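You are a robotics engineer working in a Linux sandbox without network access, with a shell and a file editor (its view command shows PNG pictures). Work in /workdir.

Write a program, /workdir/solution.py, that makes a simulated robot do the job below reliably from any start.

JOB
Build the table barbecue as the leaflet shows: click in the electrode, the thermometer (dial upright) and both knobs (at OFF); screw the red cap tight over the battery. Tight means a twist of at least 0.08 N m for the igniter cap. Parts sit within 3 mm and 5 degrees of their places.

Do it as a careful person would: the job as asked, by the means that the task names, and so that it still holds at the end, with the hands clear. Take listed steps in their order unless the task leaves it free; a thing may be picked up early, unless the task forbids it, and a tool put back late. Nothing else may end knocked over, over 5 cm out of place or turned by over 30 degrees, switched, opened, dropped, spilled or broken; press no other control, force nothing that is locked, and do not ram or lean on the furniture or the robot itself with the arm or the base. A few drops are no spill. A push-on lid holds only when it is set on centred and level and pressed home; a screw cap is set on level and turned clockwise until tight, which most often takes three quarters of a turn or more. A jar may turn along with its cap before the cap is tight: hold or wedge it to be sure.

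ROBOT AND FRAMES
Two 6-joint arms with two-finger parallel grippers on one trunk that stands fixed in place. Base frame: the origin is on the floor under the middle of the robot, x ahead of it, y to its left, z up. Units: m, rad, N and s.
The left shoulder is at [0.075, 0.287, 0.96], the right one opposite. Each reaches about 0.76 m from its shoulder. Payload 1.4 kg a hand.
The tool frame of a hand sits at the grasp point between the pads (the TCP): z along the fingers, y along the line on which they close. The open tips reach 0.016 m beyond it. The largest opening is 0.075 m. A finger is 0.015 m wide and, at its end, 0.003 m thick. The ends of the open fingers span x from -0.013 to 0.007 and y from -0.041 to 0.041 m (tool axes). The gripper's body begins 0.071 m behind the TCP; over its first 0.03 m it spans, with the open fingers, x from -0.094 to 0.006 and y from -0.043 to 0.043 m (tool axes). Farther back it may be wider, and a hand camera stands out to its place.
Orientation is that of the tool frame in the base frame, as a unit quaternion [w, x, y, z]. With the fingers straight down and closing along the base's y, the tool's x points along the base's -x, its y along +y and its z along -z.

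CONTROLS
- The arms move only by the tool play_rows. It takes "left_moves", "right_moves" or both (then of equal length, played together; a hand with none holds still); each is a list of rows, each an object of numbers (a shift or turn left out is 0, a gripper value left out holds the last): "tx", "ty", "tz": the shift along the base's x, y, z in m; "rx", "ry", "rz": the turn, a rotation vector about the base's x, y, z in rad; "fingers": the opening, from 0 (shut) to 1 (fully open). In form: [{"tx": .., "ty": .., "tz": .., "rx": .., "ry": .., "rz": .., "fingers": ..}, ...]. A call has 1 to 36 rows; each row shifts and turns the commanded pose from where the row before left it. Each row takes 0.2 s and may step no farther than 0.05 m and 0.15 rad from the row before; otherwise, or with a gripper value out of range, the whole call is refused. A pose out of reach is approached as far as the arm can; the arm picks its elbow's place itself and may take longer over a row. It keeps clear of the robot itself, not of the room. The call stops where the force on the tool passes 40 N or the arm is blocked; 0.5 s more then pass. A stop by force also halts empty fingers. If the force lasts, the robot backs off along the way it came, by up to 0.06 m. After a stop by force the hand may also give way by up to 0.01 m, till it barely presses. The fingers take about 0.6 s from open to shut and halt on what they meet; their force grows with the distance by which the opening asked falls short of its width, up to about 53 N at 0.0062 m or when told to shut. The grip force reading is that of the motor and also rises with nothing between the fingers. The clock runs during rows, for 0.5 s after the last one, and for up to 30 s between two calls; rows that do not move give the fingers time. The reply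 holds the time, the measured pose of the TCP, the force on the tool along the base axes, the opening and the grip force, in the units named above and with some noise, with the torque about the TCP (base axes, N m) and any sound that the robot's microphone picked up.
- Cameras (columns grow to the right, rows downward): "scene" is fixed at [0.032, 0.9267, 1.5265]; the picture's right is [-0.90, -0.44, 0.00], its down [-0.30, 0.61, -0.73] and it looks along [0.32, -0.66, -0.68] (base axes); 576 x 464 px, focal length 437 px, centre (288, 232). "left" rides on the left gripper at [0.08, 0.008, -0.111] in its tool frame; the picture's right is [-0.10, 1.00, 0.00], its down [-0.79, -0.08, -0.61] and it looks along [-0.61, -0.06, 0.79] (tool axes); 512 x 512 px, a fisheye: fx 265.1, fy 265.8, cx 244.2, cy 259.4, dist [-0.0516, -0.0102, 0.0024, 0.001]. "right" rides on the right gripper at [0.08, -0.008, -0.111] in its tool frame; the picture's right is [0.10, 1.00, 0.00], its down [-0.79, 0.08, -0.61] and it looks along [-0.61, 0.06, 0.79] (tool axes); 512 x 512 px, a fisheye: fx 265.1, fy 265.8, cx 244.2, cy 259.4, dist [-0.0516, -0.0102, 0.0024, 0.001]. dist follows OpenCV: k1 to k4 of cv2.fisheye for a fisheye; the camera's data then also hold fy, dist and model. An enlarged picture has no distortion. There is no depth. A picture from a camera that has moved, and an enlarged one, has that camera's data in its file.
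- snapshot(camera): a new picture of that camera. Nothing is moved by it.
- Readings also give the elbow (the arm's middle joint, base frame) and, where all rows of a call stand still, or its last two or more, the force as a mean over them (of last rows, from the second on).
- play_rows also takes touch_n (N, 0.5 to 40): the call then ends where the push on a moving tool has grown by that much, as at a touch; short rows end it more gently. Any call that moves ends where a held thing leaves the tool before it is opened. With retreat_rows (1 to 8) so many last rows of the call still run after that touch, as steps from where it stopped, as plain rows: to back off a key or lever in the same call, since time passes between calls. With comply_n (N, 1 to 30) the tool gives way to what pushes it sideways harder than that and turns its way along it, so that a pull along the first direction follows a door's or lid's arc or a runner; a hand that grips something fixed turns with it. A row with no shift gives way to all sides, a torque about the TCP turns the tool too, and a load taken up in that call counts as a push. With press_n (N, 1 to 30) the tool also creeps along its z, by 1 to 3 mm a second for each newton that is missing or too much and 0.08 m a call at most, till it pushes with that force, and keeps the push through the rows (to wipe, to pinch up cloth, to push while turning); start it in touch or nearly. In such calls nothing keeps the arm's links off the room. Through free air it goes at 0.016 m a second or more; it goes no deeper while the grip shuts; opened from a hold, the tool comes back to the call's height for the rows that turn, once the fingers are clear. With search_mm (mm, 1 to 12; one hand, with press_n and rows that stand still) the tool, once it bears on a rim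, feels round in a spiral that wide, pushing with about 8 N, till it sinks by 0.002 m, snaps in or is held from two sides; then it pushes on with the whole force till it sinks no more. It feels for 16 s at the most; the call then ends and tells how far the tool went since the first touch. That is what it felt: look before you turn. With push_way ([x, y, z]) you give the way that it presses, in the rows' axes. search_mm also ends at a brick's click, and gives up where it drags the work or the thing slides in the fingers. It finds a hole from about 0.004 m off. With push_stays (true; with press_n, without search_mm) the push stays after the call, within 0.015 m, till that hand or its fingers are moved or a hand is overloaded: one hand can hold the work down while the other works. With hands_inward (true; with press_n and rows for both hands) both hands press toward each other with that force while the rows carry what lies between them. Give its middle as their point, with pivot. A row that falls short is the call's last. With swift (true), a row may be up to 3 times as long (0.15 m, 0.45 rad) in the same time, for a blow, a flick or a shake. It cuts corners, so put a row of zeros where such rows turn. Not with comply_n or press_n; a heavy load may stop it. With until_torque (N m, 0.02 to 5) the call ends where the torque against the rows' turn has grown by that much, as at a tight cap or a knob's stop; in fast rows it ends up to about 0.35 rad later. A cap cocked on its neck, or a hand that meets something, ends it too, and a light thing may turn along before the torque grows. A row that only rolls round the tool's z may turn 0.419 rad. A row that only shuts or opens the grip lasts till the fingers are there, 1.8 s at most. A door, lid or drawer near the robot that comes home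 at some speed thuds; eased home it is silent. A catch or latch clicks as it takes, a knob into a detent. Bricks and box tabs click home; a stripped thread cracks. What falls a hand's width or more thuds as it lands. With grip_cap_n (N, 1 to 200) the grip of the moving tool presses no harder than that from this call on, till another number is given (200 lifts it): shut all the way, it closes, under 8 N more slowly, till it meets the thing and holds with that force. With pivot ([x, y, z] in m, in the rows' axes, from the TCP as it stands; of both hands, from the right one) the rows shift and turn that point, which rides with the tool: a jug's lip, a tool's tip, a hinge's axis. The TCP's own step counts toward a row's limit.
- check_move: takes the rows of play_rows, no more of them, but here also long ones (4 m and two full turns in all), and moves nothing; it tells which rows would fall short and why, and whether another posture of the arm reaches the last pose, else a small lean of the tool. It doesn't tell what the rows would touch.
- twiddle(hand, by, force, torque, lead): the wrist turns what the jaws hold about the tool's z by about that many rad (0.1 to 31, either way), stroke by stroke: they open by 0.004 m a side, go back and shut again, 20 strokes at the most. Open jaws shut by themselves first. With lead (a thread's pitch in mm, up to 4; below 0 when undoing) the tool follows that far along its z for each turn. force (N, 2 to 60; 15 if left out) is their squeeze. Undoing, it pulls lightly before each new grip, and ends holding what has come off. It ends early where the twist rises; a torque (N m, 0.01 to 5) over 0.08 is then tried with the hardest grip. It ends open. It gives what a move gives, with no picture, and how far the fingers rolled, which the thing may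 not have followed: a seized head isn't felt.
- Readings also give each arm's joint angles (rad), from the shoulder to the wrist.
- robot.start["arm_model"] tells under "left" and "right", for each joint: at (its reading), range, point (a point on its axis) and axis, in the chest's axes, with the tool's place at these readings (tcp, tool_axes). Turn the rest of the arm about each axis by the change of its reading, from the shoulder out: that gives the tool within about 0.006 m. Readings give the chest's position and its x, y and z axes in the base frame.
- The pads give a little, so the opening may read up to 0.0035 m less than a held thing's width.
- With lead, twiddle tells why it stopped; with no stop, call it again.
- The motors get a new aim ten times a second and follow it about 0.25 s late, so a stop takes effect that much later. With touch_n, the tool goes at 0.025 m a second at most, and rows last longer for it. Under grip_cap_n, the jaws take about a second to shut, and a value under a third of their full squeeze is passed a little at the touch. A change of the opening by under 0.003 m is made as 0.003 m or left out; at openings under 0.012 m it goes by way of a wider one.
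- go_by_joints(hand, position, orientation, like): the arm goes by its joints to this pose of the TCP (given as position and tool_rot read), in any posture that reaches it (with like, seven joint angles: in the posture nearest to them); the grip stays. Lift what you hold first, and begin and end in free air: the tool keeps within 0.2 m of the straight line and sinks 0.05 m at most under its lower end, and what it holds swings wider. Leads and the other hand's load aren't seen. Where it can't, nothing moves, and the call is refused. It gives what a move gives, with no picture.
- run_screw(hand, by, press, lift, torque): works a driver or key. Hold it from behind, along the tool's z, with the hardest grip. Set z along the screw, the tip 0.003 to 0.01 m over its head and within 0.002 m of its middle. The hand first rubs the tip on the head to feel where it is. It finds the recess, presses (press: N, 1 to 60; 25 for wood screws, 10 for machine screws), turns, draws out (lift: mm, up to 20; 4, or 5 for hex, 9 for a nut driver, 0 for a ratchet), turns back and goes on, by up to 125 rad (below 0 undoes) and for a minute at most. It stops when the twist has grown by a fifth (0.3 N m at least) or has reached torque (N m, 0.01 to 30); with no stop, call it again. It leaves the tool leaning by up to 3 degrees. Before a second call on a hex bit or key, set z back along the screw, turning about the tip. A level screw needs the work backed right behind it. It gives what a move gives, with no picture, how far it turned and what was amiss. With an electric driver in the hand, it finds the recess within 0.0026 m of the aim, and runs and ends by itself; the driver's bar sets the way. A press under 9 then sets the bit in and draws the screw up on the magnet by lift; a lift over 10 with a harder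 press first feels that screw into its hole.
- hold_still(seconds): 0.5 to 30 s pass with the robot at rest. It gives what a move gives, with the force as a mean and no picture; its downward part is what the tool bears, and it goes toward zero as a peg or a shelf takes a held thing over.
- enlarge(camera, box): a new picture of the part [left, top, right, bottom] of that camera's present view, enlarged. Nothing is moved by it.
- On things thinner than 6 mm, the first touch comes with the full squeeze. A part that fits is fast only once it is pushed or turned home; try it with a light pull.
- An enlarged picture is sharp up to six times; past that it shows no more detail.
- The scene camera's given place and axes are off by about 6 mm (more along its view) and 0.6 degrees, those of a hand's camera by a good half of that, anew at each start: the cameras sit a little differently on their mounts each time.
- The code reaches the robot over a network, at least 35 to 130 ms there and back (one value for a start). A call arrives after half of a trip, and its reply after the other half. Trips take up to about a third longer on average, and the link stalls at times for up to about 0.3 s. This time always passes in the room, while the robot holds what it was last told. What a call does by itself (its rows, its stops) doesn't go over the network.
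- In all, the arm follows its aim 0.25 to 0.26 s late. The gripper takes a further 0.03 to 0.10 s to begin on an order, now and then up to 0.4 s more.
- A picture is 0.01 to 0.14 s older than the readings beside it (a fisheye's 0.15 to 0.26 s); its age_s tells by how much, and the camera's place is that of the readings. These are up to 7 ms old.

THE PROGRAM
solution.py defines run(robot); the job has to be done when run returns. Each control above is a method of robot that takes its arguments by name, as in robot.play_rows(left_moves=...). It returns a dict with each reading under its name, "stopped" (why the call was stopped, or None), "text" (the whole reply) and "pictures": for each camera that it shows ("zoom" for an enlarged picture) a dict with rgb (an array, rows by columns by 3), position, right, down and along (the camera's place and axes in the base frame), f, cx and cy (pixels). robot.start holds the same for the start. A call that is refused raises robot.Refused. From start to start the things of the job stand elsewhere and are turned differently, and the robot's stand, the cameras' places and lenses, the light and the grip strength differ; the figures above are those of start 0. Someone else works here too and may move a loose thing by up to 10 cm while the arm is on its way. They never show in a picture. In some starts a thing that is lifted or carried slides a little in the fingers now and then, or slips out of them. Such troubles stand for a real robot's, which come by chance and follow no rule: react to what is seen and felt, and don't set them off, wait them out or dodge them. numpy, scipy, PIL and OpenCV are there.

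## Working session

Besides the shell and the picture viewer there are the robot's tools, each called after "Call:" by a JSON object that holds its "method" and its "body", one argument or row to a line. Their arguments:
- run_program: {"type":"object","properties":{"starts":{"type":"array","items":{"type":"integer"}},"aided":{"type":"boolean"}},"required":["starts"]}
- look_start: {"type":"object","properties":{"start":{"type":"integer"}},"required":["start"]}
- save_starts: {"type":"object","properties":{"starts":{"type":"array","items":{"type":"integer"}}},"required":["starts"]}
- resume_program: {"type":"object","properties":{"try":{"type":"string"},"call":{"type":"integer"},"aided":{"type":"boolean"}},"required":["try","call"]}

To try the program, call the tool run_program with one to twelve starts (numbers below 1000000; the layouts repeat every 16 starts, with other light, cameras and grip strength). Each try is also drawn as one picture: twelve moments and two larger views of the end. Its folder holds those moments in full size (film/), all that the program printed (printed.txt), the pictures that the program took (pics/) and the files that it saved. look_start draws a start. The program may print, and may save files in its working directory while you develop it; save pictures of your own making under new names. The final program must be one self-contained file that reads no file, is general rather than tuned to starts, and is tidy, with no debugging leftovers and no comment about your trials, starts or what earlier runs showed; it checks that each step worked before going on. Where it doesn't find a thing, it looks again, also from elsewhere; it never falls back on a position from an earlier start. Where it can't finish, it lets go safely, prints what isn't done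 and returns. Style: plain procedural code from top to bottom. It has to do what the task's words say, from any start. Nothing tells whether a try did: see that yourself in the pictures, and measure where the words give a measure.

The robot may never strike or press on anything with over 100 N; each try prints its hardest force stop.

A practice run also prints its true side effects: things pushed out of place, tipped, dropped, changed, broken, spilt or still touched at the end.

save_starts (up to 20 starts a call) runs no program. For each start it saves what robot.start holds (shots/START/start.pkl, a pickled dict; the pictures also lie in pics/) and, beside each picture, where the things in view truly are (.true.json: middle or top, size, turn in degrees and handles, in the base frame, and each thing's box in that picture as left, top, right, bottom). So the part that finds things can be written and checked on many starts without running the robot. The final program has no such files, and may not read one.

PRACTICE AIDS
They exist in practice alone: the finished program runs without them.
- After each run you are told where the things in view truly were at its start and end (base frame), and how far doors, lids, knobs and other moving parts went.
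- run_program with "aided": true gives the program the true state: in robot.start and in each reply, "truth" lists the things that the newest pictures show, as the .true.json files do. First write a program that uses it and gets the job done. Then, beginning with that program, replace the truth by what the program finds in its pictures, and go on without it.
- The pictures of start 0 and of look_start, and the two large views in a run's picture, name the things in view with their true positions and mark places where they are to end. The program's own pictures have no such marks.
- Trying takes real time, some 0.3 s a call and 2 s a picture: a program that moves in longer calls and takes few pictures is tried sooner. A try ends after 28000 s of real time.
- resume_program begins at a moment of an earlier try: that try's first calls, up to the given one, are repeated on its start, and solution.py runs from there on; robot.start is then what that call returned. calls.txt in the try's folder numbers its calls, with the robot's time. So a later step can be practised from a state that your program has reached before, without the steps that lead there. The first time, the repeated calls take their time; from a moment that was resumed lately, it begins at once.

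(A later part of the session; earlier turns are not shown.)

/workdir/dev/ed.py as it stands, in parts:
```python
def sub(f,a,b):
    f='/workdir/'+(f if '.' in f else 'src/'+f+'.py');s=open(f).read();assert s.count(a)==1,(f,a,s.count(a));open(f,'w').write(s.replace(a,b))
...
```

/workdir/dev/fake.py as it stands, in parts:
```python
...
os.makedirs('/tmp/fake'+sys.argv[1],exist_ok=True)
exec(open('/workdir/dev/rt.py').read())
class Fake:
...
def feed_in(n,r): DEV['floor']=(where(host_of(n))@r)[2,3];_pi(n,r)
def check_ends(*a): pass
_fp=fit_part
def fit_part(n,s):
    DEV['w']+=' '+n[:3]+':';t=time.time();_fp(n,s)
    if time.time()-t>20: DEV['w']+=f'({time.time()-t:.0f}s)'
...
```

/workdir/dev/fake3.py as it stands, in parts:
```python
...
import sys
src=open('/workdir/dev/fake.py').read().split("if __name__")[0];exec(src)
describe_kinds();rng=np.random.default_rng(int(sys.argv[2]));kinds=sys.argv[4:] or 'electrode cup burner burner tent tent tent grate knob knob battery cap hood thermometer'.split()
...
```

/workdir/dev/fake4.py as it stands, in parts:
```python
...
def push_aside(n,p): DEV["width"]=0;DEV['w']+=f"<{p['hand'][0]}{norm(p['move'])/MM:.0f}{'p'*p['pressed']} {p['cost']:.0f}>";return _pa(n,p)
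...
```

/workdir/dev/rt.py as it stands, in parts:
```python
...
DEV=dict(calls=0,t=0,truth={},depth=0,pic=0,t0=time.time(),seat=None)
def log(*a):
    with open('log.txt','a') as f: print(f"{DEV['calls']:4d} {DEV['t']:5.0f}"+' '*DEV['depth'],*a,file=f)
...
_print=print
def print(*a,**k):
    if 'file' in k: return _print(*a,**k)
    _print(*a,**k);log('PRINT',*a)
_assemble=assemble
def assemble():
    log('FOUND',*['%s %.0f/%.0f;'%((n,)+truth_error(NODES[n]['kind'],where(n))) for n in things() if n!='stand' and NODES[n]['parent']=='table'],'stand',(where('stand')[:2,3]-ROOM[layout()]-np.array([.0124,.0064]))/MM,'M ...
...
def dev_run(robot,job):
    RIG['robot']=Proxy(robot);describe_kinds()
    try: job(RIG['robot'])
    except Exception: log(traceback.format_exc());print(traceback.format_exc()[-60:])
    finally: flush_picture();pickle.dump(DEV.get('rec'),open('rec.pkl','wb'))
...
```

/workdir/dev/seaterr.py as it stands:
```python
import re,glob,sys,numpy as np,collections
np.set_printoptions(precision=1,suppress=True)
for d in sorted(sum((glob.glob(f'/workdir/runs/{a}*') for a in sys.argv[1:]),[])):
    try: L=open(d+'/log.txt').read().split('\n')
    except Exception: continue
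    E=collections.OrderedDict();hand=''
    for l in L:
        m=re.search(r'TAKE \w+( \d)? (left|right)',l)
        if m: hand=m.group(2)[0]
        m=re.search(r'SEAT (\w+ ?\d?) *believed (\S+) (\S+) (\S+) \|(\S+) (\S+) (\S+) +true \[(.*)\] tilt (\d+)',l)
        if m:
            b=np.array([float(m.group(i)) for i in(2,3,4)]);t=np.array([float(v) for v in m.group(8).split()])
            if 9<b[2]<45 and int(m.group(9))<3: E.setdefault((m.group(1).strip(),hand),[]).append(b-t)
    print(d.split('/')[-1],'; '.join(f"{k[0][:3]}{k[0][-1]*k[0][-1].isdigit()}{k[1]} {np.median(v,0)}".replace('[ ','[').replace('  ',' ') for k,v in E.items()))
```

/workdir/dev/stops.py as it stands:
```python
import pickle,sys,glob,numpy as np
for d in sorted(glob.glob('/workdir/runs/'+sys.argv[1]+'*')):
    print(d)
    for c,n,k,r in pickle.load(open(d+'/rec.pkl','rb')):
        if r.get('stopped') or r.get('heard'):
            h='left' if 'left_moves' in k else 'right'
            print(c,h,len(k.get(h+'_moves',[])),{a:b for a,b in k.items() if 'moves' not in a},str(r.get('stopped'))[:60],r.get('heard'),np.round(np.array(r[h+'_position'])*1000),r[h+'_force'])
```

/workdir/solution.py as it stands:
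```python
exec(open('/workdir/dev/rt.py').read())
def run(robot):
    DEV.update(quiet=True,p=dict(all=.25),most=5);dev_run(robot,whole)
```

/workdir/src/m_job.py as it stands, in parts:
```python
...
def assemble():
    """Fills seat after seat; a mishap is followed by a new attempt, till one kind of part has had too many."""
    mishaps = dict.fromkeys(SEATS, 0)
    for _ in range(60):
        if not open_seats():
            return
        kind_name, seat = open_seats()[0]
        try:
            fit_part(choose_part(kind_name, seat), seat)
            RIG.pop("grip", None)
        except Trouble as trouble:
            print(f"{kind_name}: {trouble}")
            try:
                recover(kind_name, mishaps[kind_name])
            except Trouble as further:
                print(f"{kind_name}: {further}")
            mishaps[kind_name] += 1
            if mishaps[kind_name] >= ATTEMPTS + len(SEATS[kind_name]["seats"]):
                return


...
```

```bash
cd /workdir && cat src/a_base.py | sed -n 1,40p && cat dev/ed.py && cat build.py && cat src/g_motion.py
```

```text
"""Builds the table barbecue with two soft arms, guided by the hand cameras."""
import functools
import itertools

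import cv2
import numpy as np
from scipy.spatial import ConvexHull, cKDTree
from scipy.spatial.transform import Rotation

cv2.setNumThreads(1)
MM = 0.001
DEG = np.pi / 180
UP = np.array([0.0, 0.0, 1.0])

# ---------------------------------------------------------------- poses


def rot_x(a):
    c, s = np.cos(a), np.sin(a)
    return np.array([[1, 0, 0], [0, c, -s], [0, s, c]])


def rot_y(a):
    c, s = np.cos(a), np.sin(a)
    return np.array([[c, 0, s], [0, 1, 0], [-s, 0, c]])


def rot_z(a):
    c, s = np.cos(a), np.sin(a)
    return np.array([[c, -s, 0], [s, c, 0], [0, 0, 1]])


def rot(vector):
    return cv2.Rodrigues(np.asarray(vector, float))[0]


def rotvec(R):
    return Rotation.from_matrix(R).as_rotvec()


def sub(f,a,b):
    f='/workdir/'+(f if '.' in f else 'src/'+f+'.py');s=open(f).read();assert s.count(a)==1,(f,a,s.count(a));open(f,'w').write(s.replace(a,b))
def redef(f,name,text):
    """replace a top-level def by new text"""
    import re
    f='/workdir/'+(f if '.' in f else 'src/'+f+'.py');s=open(f).read();m=re.search(r'^def '+name+r'\(.*?(?=^\S|\Z)',s,re.S|re.M);assert m,name
    tail='\n\n\n' if m.end()<len(s) else '\n\n\n'
    open(f,'w').write(s[:m.start()]+(text.strip('\n')+tail if text.strip() else '')+s[m.end():])
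import glob,re,sys
s='\n\n\n'.join(open(f).read().strip('\n') for f in sorted(glob.glob('/workdir/src/[a-z]_*.py')))+'\n'
s=re.sub(r'^ *REPORT\w*\(.*\n','',s,flags=re.M)
open(sys.argv[1] if len(sys.argv)>1 else '/workdir/solution.py','w').write(s)
print(len(s.splitlines()),'lines; longest',max(map(len,s.splitlines())))
# ---------------------------------------------------------------- moving an arm

RIG = {"heard": "", "surveyed": False, "daring": 0.0}
SLAB = shell([block(0, 0, 2000, 2000, -500, 0, "table")], 9000)
TRUNK = shell([block(30, 0, 135, 440, 760, 858, "hand"), block(-55, 0, 45, 45, 840, 1600, "hand")]
              + [lathe([(66, 840), (66, 1000)], "hand", 60, y, sides=12) for y in (-300, 300)], 9000)
CUPBOARD = shell([block(-107, -841, 160, 350, 453, 1200, "green"), block(-192, -841, 35, 330, 437, 453, "white"),
                  block(-287, -841, 20, 60, 480, 650, "steel")], 9000)
UNKNOWN_ROOM = shell([block(830, -600, 500, 450, 1150, 2000, "table"), block(1000, 0, 550, 2000, 0, 2000, "table")], 9000)
TABLETOP = np.array([(x, y, 0) for x in (-0.497, 0.06) for y in (-0.5, 0.48)])
UNSEEN = 0.11
PARKED = {"left": pose(pointing(0.8), (0.22, 0.48, 0.97)), "right": pose(pointing(-0.8), (0.23, -0.49, 0.89))}


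class Trouble(Exception):
    """A step did not go as planned."""


def call(control, **arguments):
    try:
        reply = getattr(RIG["robot"], control)(**arguments)
    except RIG["robot"].Refused as refusal:
        raise Trouble(f"the robot refused a move: {refusal}")
    note_readings(reply)
    RIG["heard"] += " " + (reply.get("heard") or "")
    return reply


def row_of(step):
    return dict(zip(("tx", "ty", "tz", "rx", "ry", "rz"), np.asarray(step, float).tolist()))


def play(hand, rows, **options):
    """Plays rows, in as many calls as it takes, and tells why they were stopped, if they were."""
    for first in range(0, len(rows), 36):
        stopped, load = call("play_rows", **{hand + "_moves": rows[first:first + 36]}, **options)["stopped"], load_of(hand)
        if stopped:
            ARMS[hand]["heading"] = np.zeros(6)
        if load and ("left the tool" in (stopped or "") or ARMS[hand]["gap"] < NODES[load]["width"] - 6 * MM):
            lose(load, True)
            raise Trouble("it slipped out")
        if stopped:
            return stopped
    return None


def set_fingers(hand, gap, squeeze=200, wait=1):
    play(hand, [{"fingers": float(np.clip(gap / WIDEST, 0, 1))}] + [{}] * wait, grip_cap_n=squeeze)


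def drive(hand, path, pace=1.0, wait=1, gap=None, **options):
    """Goes through these true joint angles; each joint is led by as much as its friction holds it back."""
    arm, commands = ARMS[hand], []
    heading, before = arm["heading"], arm["heading"]
    for k, q in enumerate(path):
        if k:
            ahead = path[min(k + 3, len(path) - 1)] - path[k - 1]
            heading = np.where(abs(ahead) > 0.3 * FRICTION, np.sign(ahead), heading)
        commands.append(forward(hand, q - joint_errors(hand, q)[0] + (heading - before) * arm["friction"]))
    arm["heading"] = heading
    rows, last = [], commands[0]
    for T, following in zip(commands[1:], commands[2:] + [None]):
        if following is None or row_share(step_to(last, following)) > pace:
            step = step_to(last, T)
            count = 1 + int(row_share(step) / pace)
            rows += [row_of(step / count)] * count
            last = T
    if gap is not None:
        rows[0] = dict(rows[0], fingers=min(gap / WIDEST, 1.0))
    return play(hand, rows + [{}] * wait, **options)


def row_share(step):
    return max(norm(step[:3]) / 0.045, norm(step[3:]) / 0.14)


def straight(hand, aim):
    """The joint angles along a straight line of the tool."""
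    start = where(hand)
    step = step_to(start, aim)
    path = joints_for(hand, np.array([nudge(start, step * t) for t in np.linspace(0, 1, 2 + int(4 * row_share(step)))]))
    if np.isnan(path).any():
        raise Trouble("out of reach")
    return path


def glide(hand, aim, pace=0.5, **options):
    return drive(hand, straight(hand, aim), pace, **options)


def offset_to(hand, aim, points):
    """The shift that takes the middle of these points of the tool to where the aim puts it."""
    return (carry(aim, points) - carry(where(hand), points)).mean(0)


def shove(hand, points, move, wrist=(0, 0, 0)):
    """A short move of these points of the tool by the three big joints, while the wrist's joints turn as given.

    What a joint falls short by when it turns back teaches its friction."""
    arm, q = ARMS[hand], true_joints(hand)
    J = joint_motion(hand, q, carry(where(hand), points).mean(0))[:3]
    step = np.r_[np.linalg.solve(J[:, :3], move - J[:, 3:] @ wrist), wrist]
    heading, before, force = arm["heading"], arm["encoders"] + arm["lag"], arm["force"]
    drive(hand, [q, q + step], 0.4, 2)
    if norm(arm["force"] - force) < 6:
        short = (step - arm["encoders"] - arm["lag"] + before) * arm["heading"] * (arm["heading"] * heading < 0)
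        arm["friction"] = np.clip(arm["friction"] + 0.2 * short, 0.2 * FRICTION, 3 * FRICTION)


def wrist_turns(hand, aim, lean, twist):
    """What the wrist's joints have to turn by, leaving out what is within this lean, or this twist about the vertical."""
    q = true_joints(hand)
    step = straight(hand, aim)[-1] - q
    left = np.r_[0, 0, 0, np.where(abs(step[3:5]) < lean * np.array([1, 0.6]), step[3:5], 0), 0]
    about_vertical = joint_motion(hand, q, aim[:3, 3])[5]
    if abs(about_vertical[5]) > 0.4:
        step[5] += about_vertical @ left / about_vertical[5]
    return (step - left)[3:] * (1, 1, abs(step[5]) > twist)


def home_in(hand, aim, points, tolerance, lean=2 * DEG, twist=1.5 * DEG, tries=6):
    """Small corrections until the tool is at the aim; tells whether it was there already. Height counts less."""
    for turn in range(tries):
        move, wrist = offset_to(hand, aim, points), wrist_turns(hand, aim, lean, twist)
        if norm(move * (1, 1, 0.35)) < tolerance and not wrist.any():
            return turn == 0
        shove(hand, points, move * np.interp(norm(move), (MM, 4 * MM), (0.7, 0.95)), 0.9 * wrist)
    return False


def lower(hand, aim, points, stride=0.0025, up=UP):
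    """Goes down in short strides that also take out the drift, till it is at the aim or comes to rest on something.

    The wrist, which sticks most, is kept still over the first of them."""
    arm, stalls, behind, spent = ARMS[hand], 0, 0.0, np.zeros(3)
    free, start = arm["force"] @ up + 3, -offset_to(hand, aim, points) @ up
    while stalls < 2 and arm["force"] @ up < free + 4:
        move = offset_to(hand, aim, points)
        height = -move @ up
        if height < 0.7 * MM:
            return
        down = min(stride, height + 0.5 * MM)
        aside = (np.clip(spent + 0.6 * (move + height * up), -3 * MM, 3 * MM) - spent) * (stalls == 0)
        spent += aside
        level = shift(*(height - down) * up) @ aim
        wrist = wrist_turns(hand, level, 3 * DEG, 2 * DEG)
        bend = (straight(hand, level)[-1] - true_joints(hand))[3]
        if not wrist[0] and bend * arm["heading"][3] > 0 and height < start - 7 * MM:
            wrist[0] = np.clip(bend, -4.5 * down, 4.5 * down)
        shove(hand, points, aside - down * up, wrist)
        sunk = height + offset_to(hand, aim, points) @ up
        stalls = stalls + 1 if sunk < 0.4 * down else 0
        behind = max(behind + down - sunk, 0) * (sunk < 0.8 * down)
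        if not behind:
            free = arm["force"] @ up
    if behind > 2 * MM:
        shove(hand, points, (behind - 2 * MM) * up)


def room_bodies():
    """The wall that the leaflet's stand is backed against, and the cupboard that hangs on it."""
    if not things("stand"):
        return [(UNKNOWN_ROOM, np.eye(4))]
    return [(SLAB, where("stand") @ pose(rot_y(-np.pi / 2), (0.055, 0, 0))), (CUPBOARD, where("stand"))]


def within_table(points):
    """How far these points lie inside the edge of the table."""
    local = carry(inverse(where("stand")), points)[..., :2]
    return np.minimum(local - TABLETOP[0, :2], TABLETOP[-1, :2] - local).min(-1)


def obstacles(*apart):
    """All that stands in the room, but for these things and what the hands carry."""
    bodies = [(kind_of(name)["shell"], where(name)) for name in things() if name not in apart and not holder_of(name)]
    return bodies + room_bodies() + [(TRUNK, np.eye(4))] + [(SLAB, raised(where("table"), UNSEEN))] * (not RIG["surveyed"])


def hand_body(hand):
    return hand_at(ARMS[hand]["gap"])["shell"], where(hand)


def arm_dots(hand, postures):
    """Dots on the hand, on what it carries and round the wrist and the forearm, for each posture."""
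    dots = hand_at(ARMS[hand]["gap"])["shell"]["dots"][::2]
    load = load_of(hand)
    if load:
        held = kind_of(load)["shell"]["dots"]
        dots = np.vstack([dots, carry(NODES[load]["T"], held[::1 + len(held) // 300])])
    ball = unit(np.array(list(itertools.product((-1, 0, 1), repeat=3)), float))[::2]
    result = []
    for q in postures:
        points, axes, T = arm_chain(hand, q)
        motor = points[4] - np.outer((0.03, 0.055), axes[4]) * SIDE[hand]
        result.append(np.vstack([carry(T, dots), forearm_points(hand, q), (motor[:, None] + 0.033 * ball).reshape(-1, 3)]))
    return np.array(result)


def route(hand, goal, margin):
    """Joint angles along a free way to this posture: direct, or else from two random trees that grow together."""
    start = true_joints(hand)
    bodies = obstacles() + [(SLAB, where("table")), hand_body(other(hand))]
    reach = np.array([0.5, 0.5, 0.4, 0.25, 0.2, 0.15])
    ends = [(q, clearance(arm_dots(hand, [q]), bodies)[0]) for q in (start, goal)]

    def between(a, b):
        return np.linspace(a, b, 2 + int(norm((b - a) * reach) / 0.01))

    def free(postures, growth):
        needed = np.min([min(room * 0.75, room - MM) + growth * norm((postures - q) * reach) for q, room in ends], 0)
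        return (clearance(arm_dots(hand, postures), bodies, margin + MM) >= np.minimum(needed, margin)).all()

    def open_way(a, b, growth=0.15):
        """Near its ends a way may be as tight as they are."""
        postures = between(a, b)[1:]
        return all(free(postures[k::4], growth) for k in (2, 0, 1, 3) if k < len(postures))

    def over(q, height):
        """A posture with the tool at least this high, drawn in towards the shoulder if it has to be."""
        T = forward(hand, q)
        inward = unit((arm_base(hand) - T[:3, 3]) * (1, 1, 0))
        ups = joints_for(hand, np.array([shift(*inward * d) @ raised(T, max(height - T[2, 3], 0)) for d in np.arange(8) / 100]))
        return ups[np.argmax(np.minimum(arm_room(hand, ups), 0.06))]

    way = [start, goal] if open_way(start, goal) else None
    for height in table_height() + np.arange(0.06, 0.3, 0.02):
        a, b = over(start, height), over(goal, height)
        if not way and arm_room(hand, np.array([a, b])).min() > 0 and open_way(a, b):
            way = [start, a, b, goal] if open_way(start, a, 0.02) and open_way(b, goal, 0.02) else None
    pick = np.random.default_rng(0)
    trees = [[[start]], [[goal]]]
    for turn in range(500):
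        if way:
            break
        own, far = trees[turn % 2], trees[1 - turn % 2]
        towards = start + pick.random() * (goal - start) + pick.standard_normal(6) * 0.5 - (0, 0.3, 0, 0, 0, 0)
        branch = min(own, key=lambda chain: norm((chain[-1] - towards) * reach))
        step = towards - branch[-1]
        q = branch[-1] + step * min(1, pick.choice((0.02, 0.06, 0.15)) / norm(step * reach))
        if arm_room(hand, q) > 0.04 and open_way(branch[-1], q):
            own.append(branch + [q])
            facing = min(far, key=lambda chain: norm((chain[-1] - q) * reach))
            if open_way(q, facing[-1]):
                way = (own[-1] + facing[::-1])[::-1 if turn % 2 else 1]
    if not way:
        if margin < 0.01:
            raise Trouble("no free way")
        return route(hand, goal, margin * 0.6)
    legs, k = [], 0
    while k < len(way) - 1:
        last = next(j for j in range(len(way) - 1, k, -1) if j == k + 1 or open_way(way[k], way[j]))
        legs.append(between(way[k], way[last]))
        k = last
    return legs


def arm_room(hand, q):
    return joint_room(q - ARMS[hand]["errors"][ZEROS])


def travel(hand, aim, alone=True, gap=None):
    """Takes the tool to a pose in free air; the other arm first gets out of the way. A heavy load makes the arm sag."""
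    if alone and norm(where(other(hand))[:3, 3] - PARKED[other(hand)][:3, 3]) > 0.04:
        travel(other(hand), PARKED[other(hand)], False)
    goal, load = joints_for(hand, aim), load_of(hand)
    if arm_room(hand, goal) < 0:
        raise Trouble("out of reach")
    legs = route(hand, goal, 0.035 if load and (load == "hood" or NODES[load]["astray"]) else 0.02)
    for leg in legs:
        if drive(hand, np.vstack([true_joints(hand), leg[1:]]), 0.6 if load else 0.9, 3 if leg is legs[-1] else 1, gap):
            raise Trouble("the arm met something on its way")
    if row_share(step_to(where(hand), aim)) > (0.9 if load == "hood" else 0.6):
        raise Trouble("the arm fell short")
```

```bash
cd /workdir && cp -r src bak/src_048 && python - <<'E'
exec(open('dev/ed.py').read())
s=open('src/m_job.py').read()
s=s.replace("except Trouble as trouble:","except Exception as trouble:").replace("except Trouble as further:","except Exception as further:")
open('src/m_job.py','w').write(s)
sub('dev/rt.py',"    _print(*a,**k);log('PRINT',*a)\n","    _print(*a,**k);log('PRINT',*a)\n    if sys.exc_info()[0] and not isinstance(sys.exc_info()[1],Trouble): log('CRASH',traceback.format_exc());_print('CRASH',traceback.format_exc()[-300:])\n")
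sub('dev/fake.py',"def check_ends(*a): pass\n","def check_ends(*a): pass\n_pa=push_aside\ndef push_aside(n,p): DEV['width']=.001;DEV['w']+='P';return _pa(n,p)\n")
E
(python dev/fake.py 0 1 2 3 4 5 6 7 > /tmp/f1.txt 2>&1 &) ; python dev/fake.py 8 9 10 11 12 13 14 15 > /tmp/f2.txt 2>&1; sleep 20; cat /tmp/f1.txt /tmp/f2.txt | cut -c1-260
```

```text
0  ele:r.l. cup:l.l. bur:r.l. bur:r.l. ten:l. ten:r.l. ten:l. gra:l. gra:l. kno:l. kno:r. bat:r. cap:r.l. hoo:l.l. the:r.l. [] robot 636s real 26
1  ele:Pl.r.l. cup:l.l. bur:r.l. bur:r.l. ten:l. ten:r.l. ten:l.l. gra:l. gra:l. kno:l. kno:l. bat:l. cap:r.l. hoo:l.l. the:r.l.l.. [] robot 750s real 31
2  ele:l.r.l. cup:l. bur:r.l. bur:r.l. ten:l. ten:l.l. ten:r.l. gra:l. gra:l. kno:l. kno:r. bat:l. cap:l. hoo:l. the:r.l.l.. [] robot 712s real 26
3  ele:l.l. cup:l. bur:r.l. bur:r.l. ten:r.l. ten:r.l. ten:Pl.l. gra:l. gra:l. kno:l. kno:r. bat:l. cap:r.l. hoo:l.l. the:l.. [] robot 706s real 24
4  ele:r.r.l. cup:l. bur:r.l. bur:r.l. ten:l. ten:l. ten:r.l. gra:l. gra:l. kno:l. kno:l. bat:l. cap:r.l. hoo:l.l. the:l. [] robot 660s real 27
5  ele:r.l. cup:l. bur:r. bur:r.l. ten:r.l. ten:r. ten:Pr.l. gra:l. gra:l. kno:l. kno:r. bat:r. cap:l. hoo:l. the:r.l.. [] robot 623s real 24
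6  ele:l. cup:l. bur:r.l. bur:r.l. ten:l. ten:l. ten:l. gra:l. gra:l. kno:l. kno:l. bat:l. cap:r.l. hoo:l. the:r.l. [] robot 545s real 28
7  ele:l.l. cup:l. bur:r.l. bur:r.l. ten:l. ten:r.l. ten:r.l. gra:l. gra:l. kno:l. kno:l. bat:r. cap:r.l. hoo:l. the:l. [] robot 602s real 25
8  ele:l. cup:l. bur:r.l. bur:r.l. ten:l. ten:r.l. ten:r.l. gra:l. gra:l. kno:l. kno:l. bat:l. cap:r.l. hoo:l. the:r.l.. [] robot 640s real 20
9  ele:r.r.l. cup:l. bur:r.l. bur:r.l. ten:l. ten:r.l. ten:l. gra:l. gra:l. kno:l. kno:r. bat:l. cap:r.l. hoo:l. the:l.. [] robot 626s real 26
10  ele:l.l. cup:l. bur:r.l. bur:r.l. ten:l. ten:r.l. ten:Pl. gra:l. gra:l. kno:l. kno:l. bat:l. cap:r.l. hoo:l. the:l. [] robot 591s real 23
11  ele:r.l. cup:l. bur:r.l. bur:r.l. ten:l. ten:r.l. ten:Pl. gra:l. gra:l. kno:l. kno:r. bat:r. cap:l. hoo:l. the:r.l.. [] robot 626s real 23
12  ele:l.l. cup:l. bur:r.l. bur:r.l. ten:l. ten:r.l. ten:r.l. gra:l. gra:l. kno:l. kno:l. bat:r. cap:l.l. hoo:l. the:l. [] robot 624s real 26
13  ele:r.l.l. cup:l. bur:r.l. bur:r.l. ten:l. ten:r.l. ten:r.l. gra:l. gra:l. kno:l. kno:l. bat:r. cap:r.l. hoo:l.l. the:r.l.. [] robot 743s real 29
14  ele:l.l.l. cup:l. bur:r.l. bur:r.l. ten:l. ten:l. ten:r.l. gra:l. gra:l. kno:l. kno:l. bat:l. cap:l. hoo:l. the:l.. [] robot 590s real 25
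15  ele:l.l. cup:l. bur:r.l. bur:r.l. ten:l. ten:r.l. ten:r.l. gra:l. gra:l. kno:l. kno:l. bat:l. cap:r.l. hoo:l. the:l.. [] robot 600s real 28
```

```bash
cd /workdir && cat > dev/h_drop.py <<'E'
exec(open('/workdir/dev/rt.py').read())
def run(robot):
    DEV.update(quiet=True,p=dict(all=.1),most=2);dev_run(robot,whole)
E
cp dev/h_drop.py solution.py
```

```text
(no output)
```

Call:
{"method": "run_program", "body": {
  "starts": [58,59],
  "aided": true
}}

```text
start 58: the program ran to its end; ended at 1806 s after 1179 calls; force stops 0; side effects: none; picture: runs/048_start58/film.png
truly, at the start (base frame, m): barbecue firebox middle [0.479, 0.214, 0.799], turned -87.0 degrees; foil grease cup middle [0.315, 0.01, 0.751], turned -106.0 degrees; burner tube middle [0.546, -0.207, 0.751], turned -93.0 degrees; burner tube middle [0.539, -0.261, 0.751], turned 84.0 degrees; flame tent middle [0.541, 0.031, 0.751], turned -92.0 degrees; flame tent middle [0.541, -0.069, 0.751], turned -91.0 degrees; flame tent middle [0.543, -0.146, 0.751], turned -92.0 degrees; half grate middle [0.35, 0.587, 0.747], turned -93.0 degrees; half grate middle [0.359, 0.438, 0.747], turned -90.0 degrees; igniter battery middle [0.327, 0.195, 0.765], turned 124.0 degrees; barbecue hood middle [0.545, 0.513, 0.793], turned -90.0 degrees; spark electrode middle [0.417, -0.002, 0.746], turned -117.0 degrees; burner knob middle [0.402, -0.094, 0.752], turned 166.0 degrees; burner knob middle [0.288, -0.145, 0.752], turned -2.0 degrees; igniter cap middle [0.322, -0.256, 0.752], turned -152.0 degrees; hood thermometer middle [0.404, -0.178, 0.764], turned -89.0 degrees
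truly, at the end (base frame, m): barbecue firebox middle [0.479, 0.214, 0.799], turned -87.0 degrees; barbecue hood middle [0.511, 0.216, 0.901], turned -87.0 degrees; burner knob middle [0.392, 0.13, 0.847], turned -89.0 degrees; burner knob middle [0.384, 0.29, 0.847], turned -88.0 degrees; igniter cap middle [0.388, 0.21, 0.847], turned 113.0 degrees; hood thermometer middle [0.473, 0.214, 0.912], turned -87.0 degrees; parts block middle [0.405, -0.208, 0.754], turned -89.0 degrees
cup: it is not where it was
burner: it is not where it was
thermometer: it slipped out
thermometer: the hand does not get down to it
The barbecue is built.

start 59: the program ran to its end; ended at 1773 s after 1196 calls; force stops 0; side effects: none; picture: runs/048_start59/film.png
truly, at the start (base frame, m): barbecue firebox middle [0.451, 0.2, 0.799], turned -95.0 degrees; foil grease cup middle [0.349, 0.0, 0.751], turned -86.0 degrees; burner tube middle [0.537, -0.196, 0.751], turned -85.0 degrees; burner tube middle [0.539, -0.244, 0.751], turned 87.0 degrees; flame tent middle [0.54, 0.013, 0.751], turned -90.0 degrees; flame tent middle [0.558, -0.067, 0.751], turned -88.0 degrees; flame tent middle [0.54, -0.139, 0.751], turned -90.0 degrees; half grate middle [0.353, 0.588, 0.747], turned -90.0 degrees; half grate middle [0.343, 0.441, 0.747], turned 85.0 degrees; igniter battery middle [0.675, -0.217, 0.765], turned 36.0 degrees; barbecue hood middle [0.545, 0.513, 0.793], turned -90.0 degrees; spark electrode middle [0.346, -0.084, 0.746], turned 148.0 degrees; burner knob middle [0.285, -0.136, 0.752], turned 98.0 degrees; burner knob middle [0.291, -0.249, 0.752], turned -63.0 degrees; igniter cap middle [0.283, 0.167, 0.752], turned 153.0 degrees; hood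 thermometer middle [0.387, -0.27, 0.758], turned 143.0 degrees
truly, at the end (base frame, m): barbecue firebox middle [0.451, 0.2, 0.799], turned -95.0 degrees; barbecue hood middle [0.483, 0.197, 0.901], turned -95.0 degrees; burner knob middle [0.367, 0.288, 0.847], turned -96.0 degrees; burner knob middle [0.353, 0.128, 0.847], turned -94.0 degrees; igniter cap middle [0.36, 0.208, 0.847], turned -157.0 degrees; hood thermometer middle [0.445, 0.2, 0.912], turned -95.0 degrees; parts block middle [0.4, -0.182, 0.754], turned -90.0 degrees; wall cupboard light button middle [0.533, -0.35, 1.186], slid to -0.0 (shut 0.0, open 0.002)
truly, parts that move: wall cupboard light button slides from 0 (shut) to 2 (open) mm: -0 at the start, -0 to -0 on the way, -0 at the end
electrode: it slipped out
battery: it slipped out
The barbecue is built.
```

```bash
cd /workdir && cat dev/ov.sh && bash dev/ov.sh 048 | cut -c1-200 | head -120
```

```text
#!/bin/bash
# overview of runs
for d in /workdir/runs/$1*; do b=$(basename $d); echo "== $b"; W=${W:-260} /workdir/lg $b | grep -E 'FOUND|INJECT|SKIPPED|fallen |PRINT|LOSE|Error|PUSH|SAVE put|SAVE notf' | sed 's/SAVE put/+/; s/ real [0-9]*//' | awk '/ \+ /{printf "%s(%s) ", $4, $1; next} {print ""; print}' | grep -v '^$'; done
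== 048_start58
 49 107 FOUND firebox 2/1; hood 3/0; tent 1 3/1; tent 2 1/1; rack nan/nan; burner 1 3/0; cup 245/15; thermometer 5/0; knob 1 3/1; battery 2/0; electrode 1/1; burner 2 3/0; knob 2 3/1; cap 5/0; tent 3 
electrode(131) 
 142 255 LOSE cup
 142 255 PRINT cup: it is not where it was
cup(189) 
 193 344 LOSE burner 2
 193 344 PRINT burner: it is not where it was
burner(285) burner(376) tent(427) tent(512) 
 512 788 PUSH_ASIDE tent 2
tent(576) grate(618) grate(664) knob(716) knob(764) battery(818) cap(1011) hood(1059) 
1078 1641 INJECT thermometer held at [402.4 -178. 794.]
1080 1646 LOSE thermometer
1080 1646 PRINT thermometer: it slipped out
1096 1676 fallen thermometer m 0.69 r 1.24 pool 15 at [401.4 -179. 764.8] tilt 0 true [([0.405, -0.179, 0.764], 0)]
1111 1714 PRINT thermometer: the hand does not get down to it
thermometer(1174) 
1179 1806 PRINT The barbecue is built.
== 048_start59
 61 148 FOUND firebox 2/0; hood 2/0; grate 1 3/0; tent 1 1/0; tent 2 1/0; burner 1 2/0; cup 2/0; thermometer 3/0; knob 1 4/0; cap 2/0; battery 4/0; electrode 2/0; rack nan/nan; burner 2 3/1; grate 2 2
 107 221 INJECT electrode held at [357.4 254.7 873.]
 109 225 LOSE electrode
 109 225 PRINT electrode: it slipped out
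 120 239 fallen electrode m 0.81 r 1.16 pool 15 at [359.1 254.3 855.] tilt 0 true [([0.36, 0.255, 0.85], 0)]
electrode(160) cup(196) burner(279) burner(364) tent(417) tent(504) 
 504 750 PUSH_ASIDE tent 2
tent(567) grate(633) grate(682) knob(724) knob(771) 
 789 1161 INJECT battery held at [676.9 -219. 796.2]
 791 1165 LOSE battery
 791 1165 PRINT battery: it slipped out
 802 1177 fallen battery m 0.95 r 1.38 pool 18 at [634.6 -192.7 745.6] tilt 90 true [([0.631, -0.192, 0.747], 90)]
 802 1177 PUSH_ASIDE battery
battery(895) cap(1044) hood(1089) thermometer(1171) thermometer(1191) 
1196 1773 PRINT The barbecue is built.
```

View /workdir/runs/048_start58/film.png

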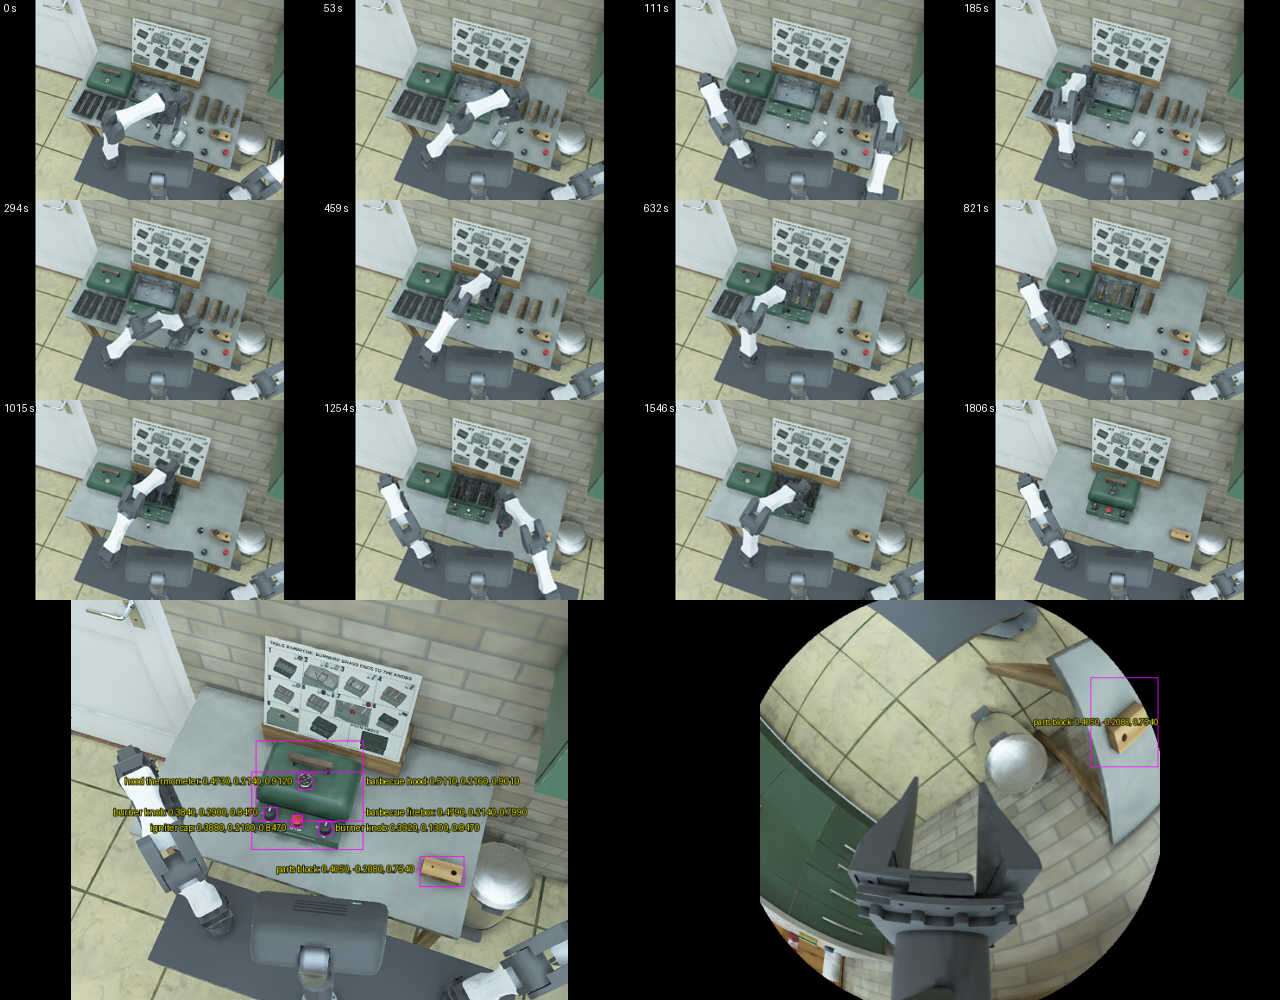

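```bash
cd /workdir && W=220 ./lg 048_start58 0 215 | grep -E 'cand cup|LOSE|TRUE|see cup|see burner 2|SEARCH|TAKE|PRINT' | head -60; python dev/moves.py 2>/dev/null | tail -4; python dev/stops.py 048; python dev/seaterr.py 048
```

```text
 7 8 cand cup 5 W m 0.75 s 0.68 c 0.24 b -0.11 v 0.96 err 235 14
 8 8 cand cup 8 Z m 0.59 s 0.53 c 0.14 b 0.36 v 1.00 err 230 15
 49 107 see burner 2 49 W True 0.67 285 0.3 -1.3 -0.1 |-0.0 0.0 -0.3
 49 107 TAKE electrode left cost 2.0
 86 170 TAKE electrode left cost 0.0
 131 237 TAKE cup right cost 5.5
 135 249 see cup 135 W True 0.54 171 -2.3 0.3 -0.1 |-0.0 0.1 0.2
 136 249 see cup 136 Z False 0.32 162 0.0 -0.0 0.0 |-0.0 0.0 -0.0
 139 253 see cup 139 Z False 0.34 197 0.0 0.0 0.0 |-0.0 -0.0 0.0
 141 255 see cup 141 W False 0.41 161 0.0 -0.0 0.0 |0.0 -0.0 0.0
 142 255 see cup 142 Z False 0.33 190 0.0 -0.0 0.0 |0.0 -0.0 0.0
 142 255 LOSE cup
 142 255 PRINT cup: it is not where it was
 148 264 SEARCH ['firebox', 'cup']
 150 269 see burner 2 150 W True 0.67 250 0.3 -0.1 0.3 |-0.0 -0.0 -0.1
 150 269 cand cup 150 W m 0.00 s 0.69 c -0.02 b 0.49 v 0.54 err 13 0
 150 269 cand cup 150 W m 0.00 s 0.91 c -0.18 b 0.67 v 0.07 err 230 73
 150 269 cand cup 150 W m 0.00 s 0.38 c -0.18 b 0.16 v 0.63 err 364 16
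 152 273 cand cup 152 W m 0.77 s 0.77 c -0.00 b 0.62 v 1.00 err 7 0
 153 273 cand cup 153 Z m 0.70 s 0.67 c 0.07 b 0.57 v 1.00 err 6 0
 153 273 TAKE cup left cost 0.2
 158 287 see cup 158 W True 0.70 275 0.7 -0.5 0.2 |-0.1 -0.1 0.1
 159 287 see cup 159 Z True 0.60 275 0.2 -0.3 0.2 |0.0 0.0 0.0
 161 290 see cup 161 Z True 0.61 286 0.2 -0.2 0.2 |-0.0 0.0 0.1
 168 299 see cup 168 Z True 0.59 296 0.2 -0.6 0.3 |-0.6 -0.0 -0.4
 171 305 see cup 171 W True 0.68 268 0.0 -0.0 0.2 |-0.0 0.4 0.1
 173 308 see cup 173 W True 0.63 267 -0.0 -0.1 0.1 |-0.0 0.1 0.0
 175 312 see cup 175 W True 0.66 202 -0.1 0.0 0.1 |0.0 0.1 -0.0
 184 323 see cup 184 W True 0.72 100 -0.8 0.1 1.1 |0.1 -0.1 0.0
 188 332 see cup 188 W True 0.81 228 -0.9 0.4 -0.4 |-0.2 -1.0 0.2
 189 332 see cup 189 Z True 0.67 284 -0.3 -0.4 -0.3 |0.1 0.2 -0.0
 189 332 see cup 188 W True 0.78 283 0.1 0.1 -0.1 |-0.1 -0.1 0.0
 189 332 TAKE burner 2 right cost 3.4
 192 344 see burner 2 192 W False 0.18 224 0.0 -0.0 -0.0 |-0.0 -0.0 0.0
 193 344 see burner 2 193 Z False 0.17 226 0.0 -0.0 -0.0 |-0.0 -0.0 0.0
 193 344 LOSE burner 2
 193 344 PRINT burner: it is not where it was
 198 351 SEARCH ['firebox']
 203 357 TRUE burner [603. -252. 0.] tilt 0
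 203 357 TAKE burner 1 right cost 3.4
047_start55 200 burner 2 [367. -19.] -> [449. -41.] dist 85 turn -6 clear -1 edge 181
047_start56 155 burner 2 [ 596. -271.] -> [ 643. -252.] dist 50 turn 2 clear 70 edge 40
048_start58 142 cup [ 519. -120.] -> [314.  11.] dist 243 turn -14 clear 47 edge 27
048_start58 193 burner 2 [ 537. -263.] -> [ 604. -254.] dist 68 turn 5 clear 69 edge 36
/workdir/runs/048_start58
126 left 15 {'press_n': 20, 'push_way': [0, 0, -1]} None snap [509. 269. 800.] [-2.1, -2.8, 20.4]
711 left 15 {'press_n': 20, 'push_way': [0, 0, -1]} None snap [385. 292. 857.] [1.9, -2.3, 21.2]
759 left 15 {'press_n': 30.0, 'push_way': [0, 0, -1]} None snap [388. 130. 853.] [-3.9, 0.7, 28.5]
1169 left 15 {'press_n': 20, 'push_way': [0, 0, -1]} None snap [472. 217. 930.] [-4.8, 5.1, 19.6]
/workdir/runs/048_start59
155 left 15 {'press_n': 20, 'push_way': [0, 0, -1]} None snap [490. 245. 803.] [-4.0, -5.1, 20.9]
719 left 15 {'press_n': 20, 'push_way': [0, 0, -1]} None snap [368. 287. 856.] [2.9, -0.5, 20.4]
766 right 15 {'press_n': 20, 'push_way': [0, 0, -1]} None snap [339. 145. 871.] [-2.0, -3.0, 19.8]
790 right 7 {} None thud [ 614. -112.  919.] [2.5, 1.4, -1.4]
1186 left 15 {'press_n': 20, 'push_way': [0, 0, -1]} None snap [445. 197. 936.] [-4.8, 1.9, 19.3]
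048_start58 elel [-0.5 -0.6 0.3]; cupl [0.4 0.5 -1.1]; bur1l [0.5 0.6 -0.2]; bur2l [0.4 -0.4 -0.5]; ten1l [0.4 -0.4 1.2]; ten3l [0.3 0.1 1.2]; ten2l [0.3 -0.1 0.4]; gra1l [0.1 -0.6 -0.6]; gra2l [0.2 0.9 0.5]; kno2l [1.5 0.8 -0.2]; kno1l [1.4 1.7 0.5]; batl [0.2 -1.2 0.5]; capl [1.1 0. -0.9]; hool [0.7 1.3 0.4]; thel [-0.1 -0.4 0.4]
048_start59 elel [0.2 -0.6 1.7]; cupl [0.3 0.8 -0.8]; bur1l [0.6 -0.3 -0.2]; bur2l [-0.2 0.4 -0.8]; ten1l [0.3 -0.2 0.8]; ten3l [-0.1 -0.1 1. ]; ten2l [0. 0.6 1.1]; gra1l [-0.2 -1.4 0.8]; gra2l [0.3 -0.1 0.9]; kno1l [-0.2 1.6 0. ]; kno2r [1. 0.1 1.8]; batl [-0.1 -0.4 -0.3]; capl [0.1 0. -0.6]; hool [-0.2 1.6 2.6]; thel [-0.2 0.2 0.6]
```

```bash
cd /workdir && W=200 ./lg 048_start58 1096 1125 | head -70
```

```text
1096 1676 fallen thermometer m 0.69 r 1.24 pool 15 at [401.4 -179. 764.8] tilt 0 true [([0.405, -0.179, 0.764], 0)]
1096 1676 PLAN_FETCH thermometer
1096 1676 TAKE thermometer left cost 1.7
1096 1676 TRAVEL left [399. -175. 817.] tilt 30
1096 1676 TRAVEL right [230. -490. 890.] tilt 0
1100 1701 see thermometer 1100 W True 0.64 312 1.5 0.8 -1.2 |0.4 -0.0 8.7
1101 1701 see thermometer 1101 Z True 0.70 324 0.0 -0.4 0.3 |-0.7 0.1 3.3
1102 1703 > [2.6 -1. -2.2] w [0. 5.8 10.7] did [6.4 -4. -1.3] at [3.6 -3. 1.] F [-1. 1.6 -0.1] 
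1103 1704 > [-3.4 2.8 -1.] w [0. 0. 1.4] did [-2.9 2.3 1.4] at [0.7 -0.7 2.5] F [3.2 -4.3 -0.2] 
1103 1704 home_in 2 calls [-2.8 1.1 2.3] -> [0.7 -0.7 2.5] rot [-1. 0.3 0.1]
1105 1706 see thermometer 1105 Z True 0.65 303 -0.7 -0.1 -0.4 |-0.0 0.1 0.1
1106 1708 > [0.7 -4.9 2.4] did [1. -6.6 1.2] at [0.2 -1.4 -1.3] F [-1.1 2.3 0.7] 
1107 1709 > [-0.2 1.1 1.] did [-0. -0.1 3.8] at [0.2 -1.5 2.5] F [2.9 -4.3 -0.6] 
1108 1710 > [-0.2 1.3 -2.2] did [-2.6 4.4 -7.2] at [-2.4 2.9 -4.7] F [0.5 -1.3 0.7] 
1108 1710 home_in 3 calls [-0.7 5.2 -2.5] -> [-2.4 2.9 -4.7] rot [0.9 0. -0.3]
1109 1712 > [1.4 -1.7 -4.] did [3.4 -3.8 -0.8] at [1.1 -0.9 6.5] F [-2.9 4.2 0.6] 
1110 1713 > [-0. -0. -4.] did [-0.1 -0.1 -1.4] at [0.9 -1. 5.1] F [-0.1 0.1 0.8] 
1111 1714 > [0. 0. 3.8] did [1.2 -1.1 3.2] at [2.1 -2.1 8.3] F [0.5 -1.3 -0.8] 
1111 1714 lower 3 calls [-2.3 2.9 7.3] -> [2.1 -2.1 8.3] rot [0.1 -0.5 -0.2]
1111 1714 TROUBLE take the hand does not get down to it
1111 1714 PRINT thermometer: the hand does not get down to it
1111 1714 RECOVER thermometer
1111 1714 BACK_OFF left
1116 1721 TRAVEL left [454. 221. 984.] tilt 17
1119 1726 see firebox 1119 W True 0.77 190 0.2 -0.6 0.1 |-0.0 -0.0 -0.1
1119 1726 see stand 1119 W True 0.62 72 -0.4 -1.3 -0.8 |0.0 0.1 -0.3
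1119 1726 stand now [-1.4 -12.7] missing 0
1119 1726 PLAN_FETCH thermometer
1119 1726 TAKE thermometer left cost 2.7
1119 1726 TRAVEL left [400. -175. 816.] tilt 30
1122 1733 see thermometer 1122 W True 0.64 316 0.7 0.4 -0.3 |0.1 -0.1 0.0
1123 1733 see thermometer 1123 Z True 0.69 320 0.0 -0.2 0.2 |-0.2 0.1 0.2
1123 1733 home_in 0 calls [1.5 1.1 -2.3] -> [1.5 1.1 -2.3] rot [-0.4 0.3 0.1]
1125 1735 see thermometer 1125 Z True 0.66 307 -1.5 -1.0 0.3 |-0.1 0.1 -0.2
```

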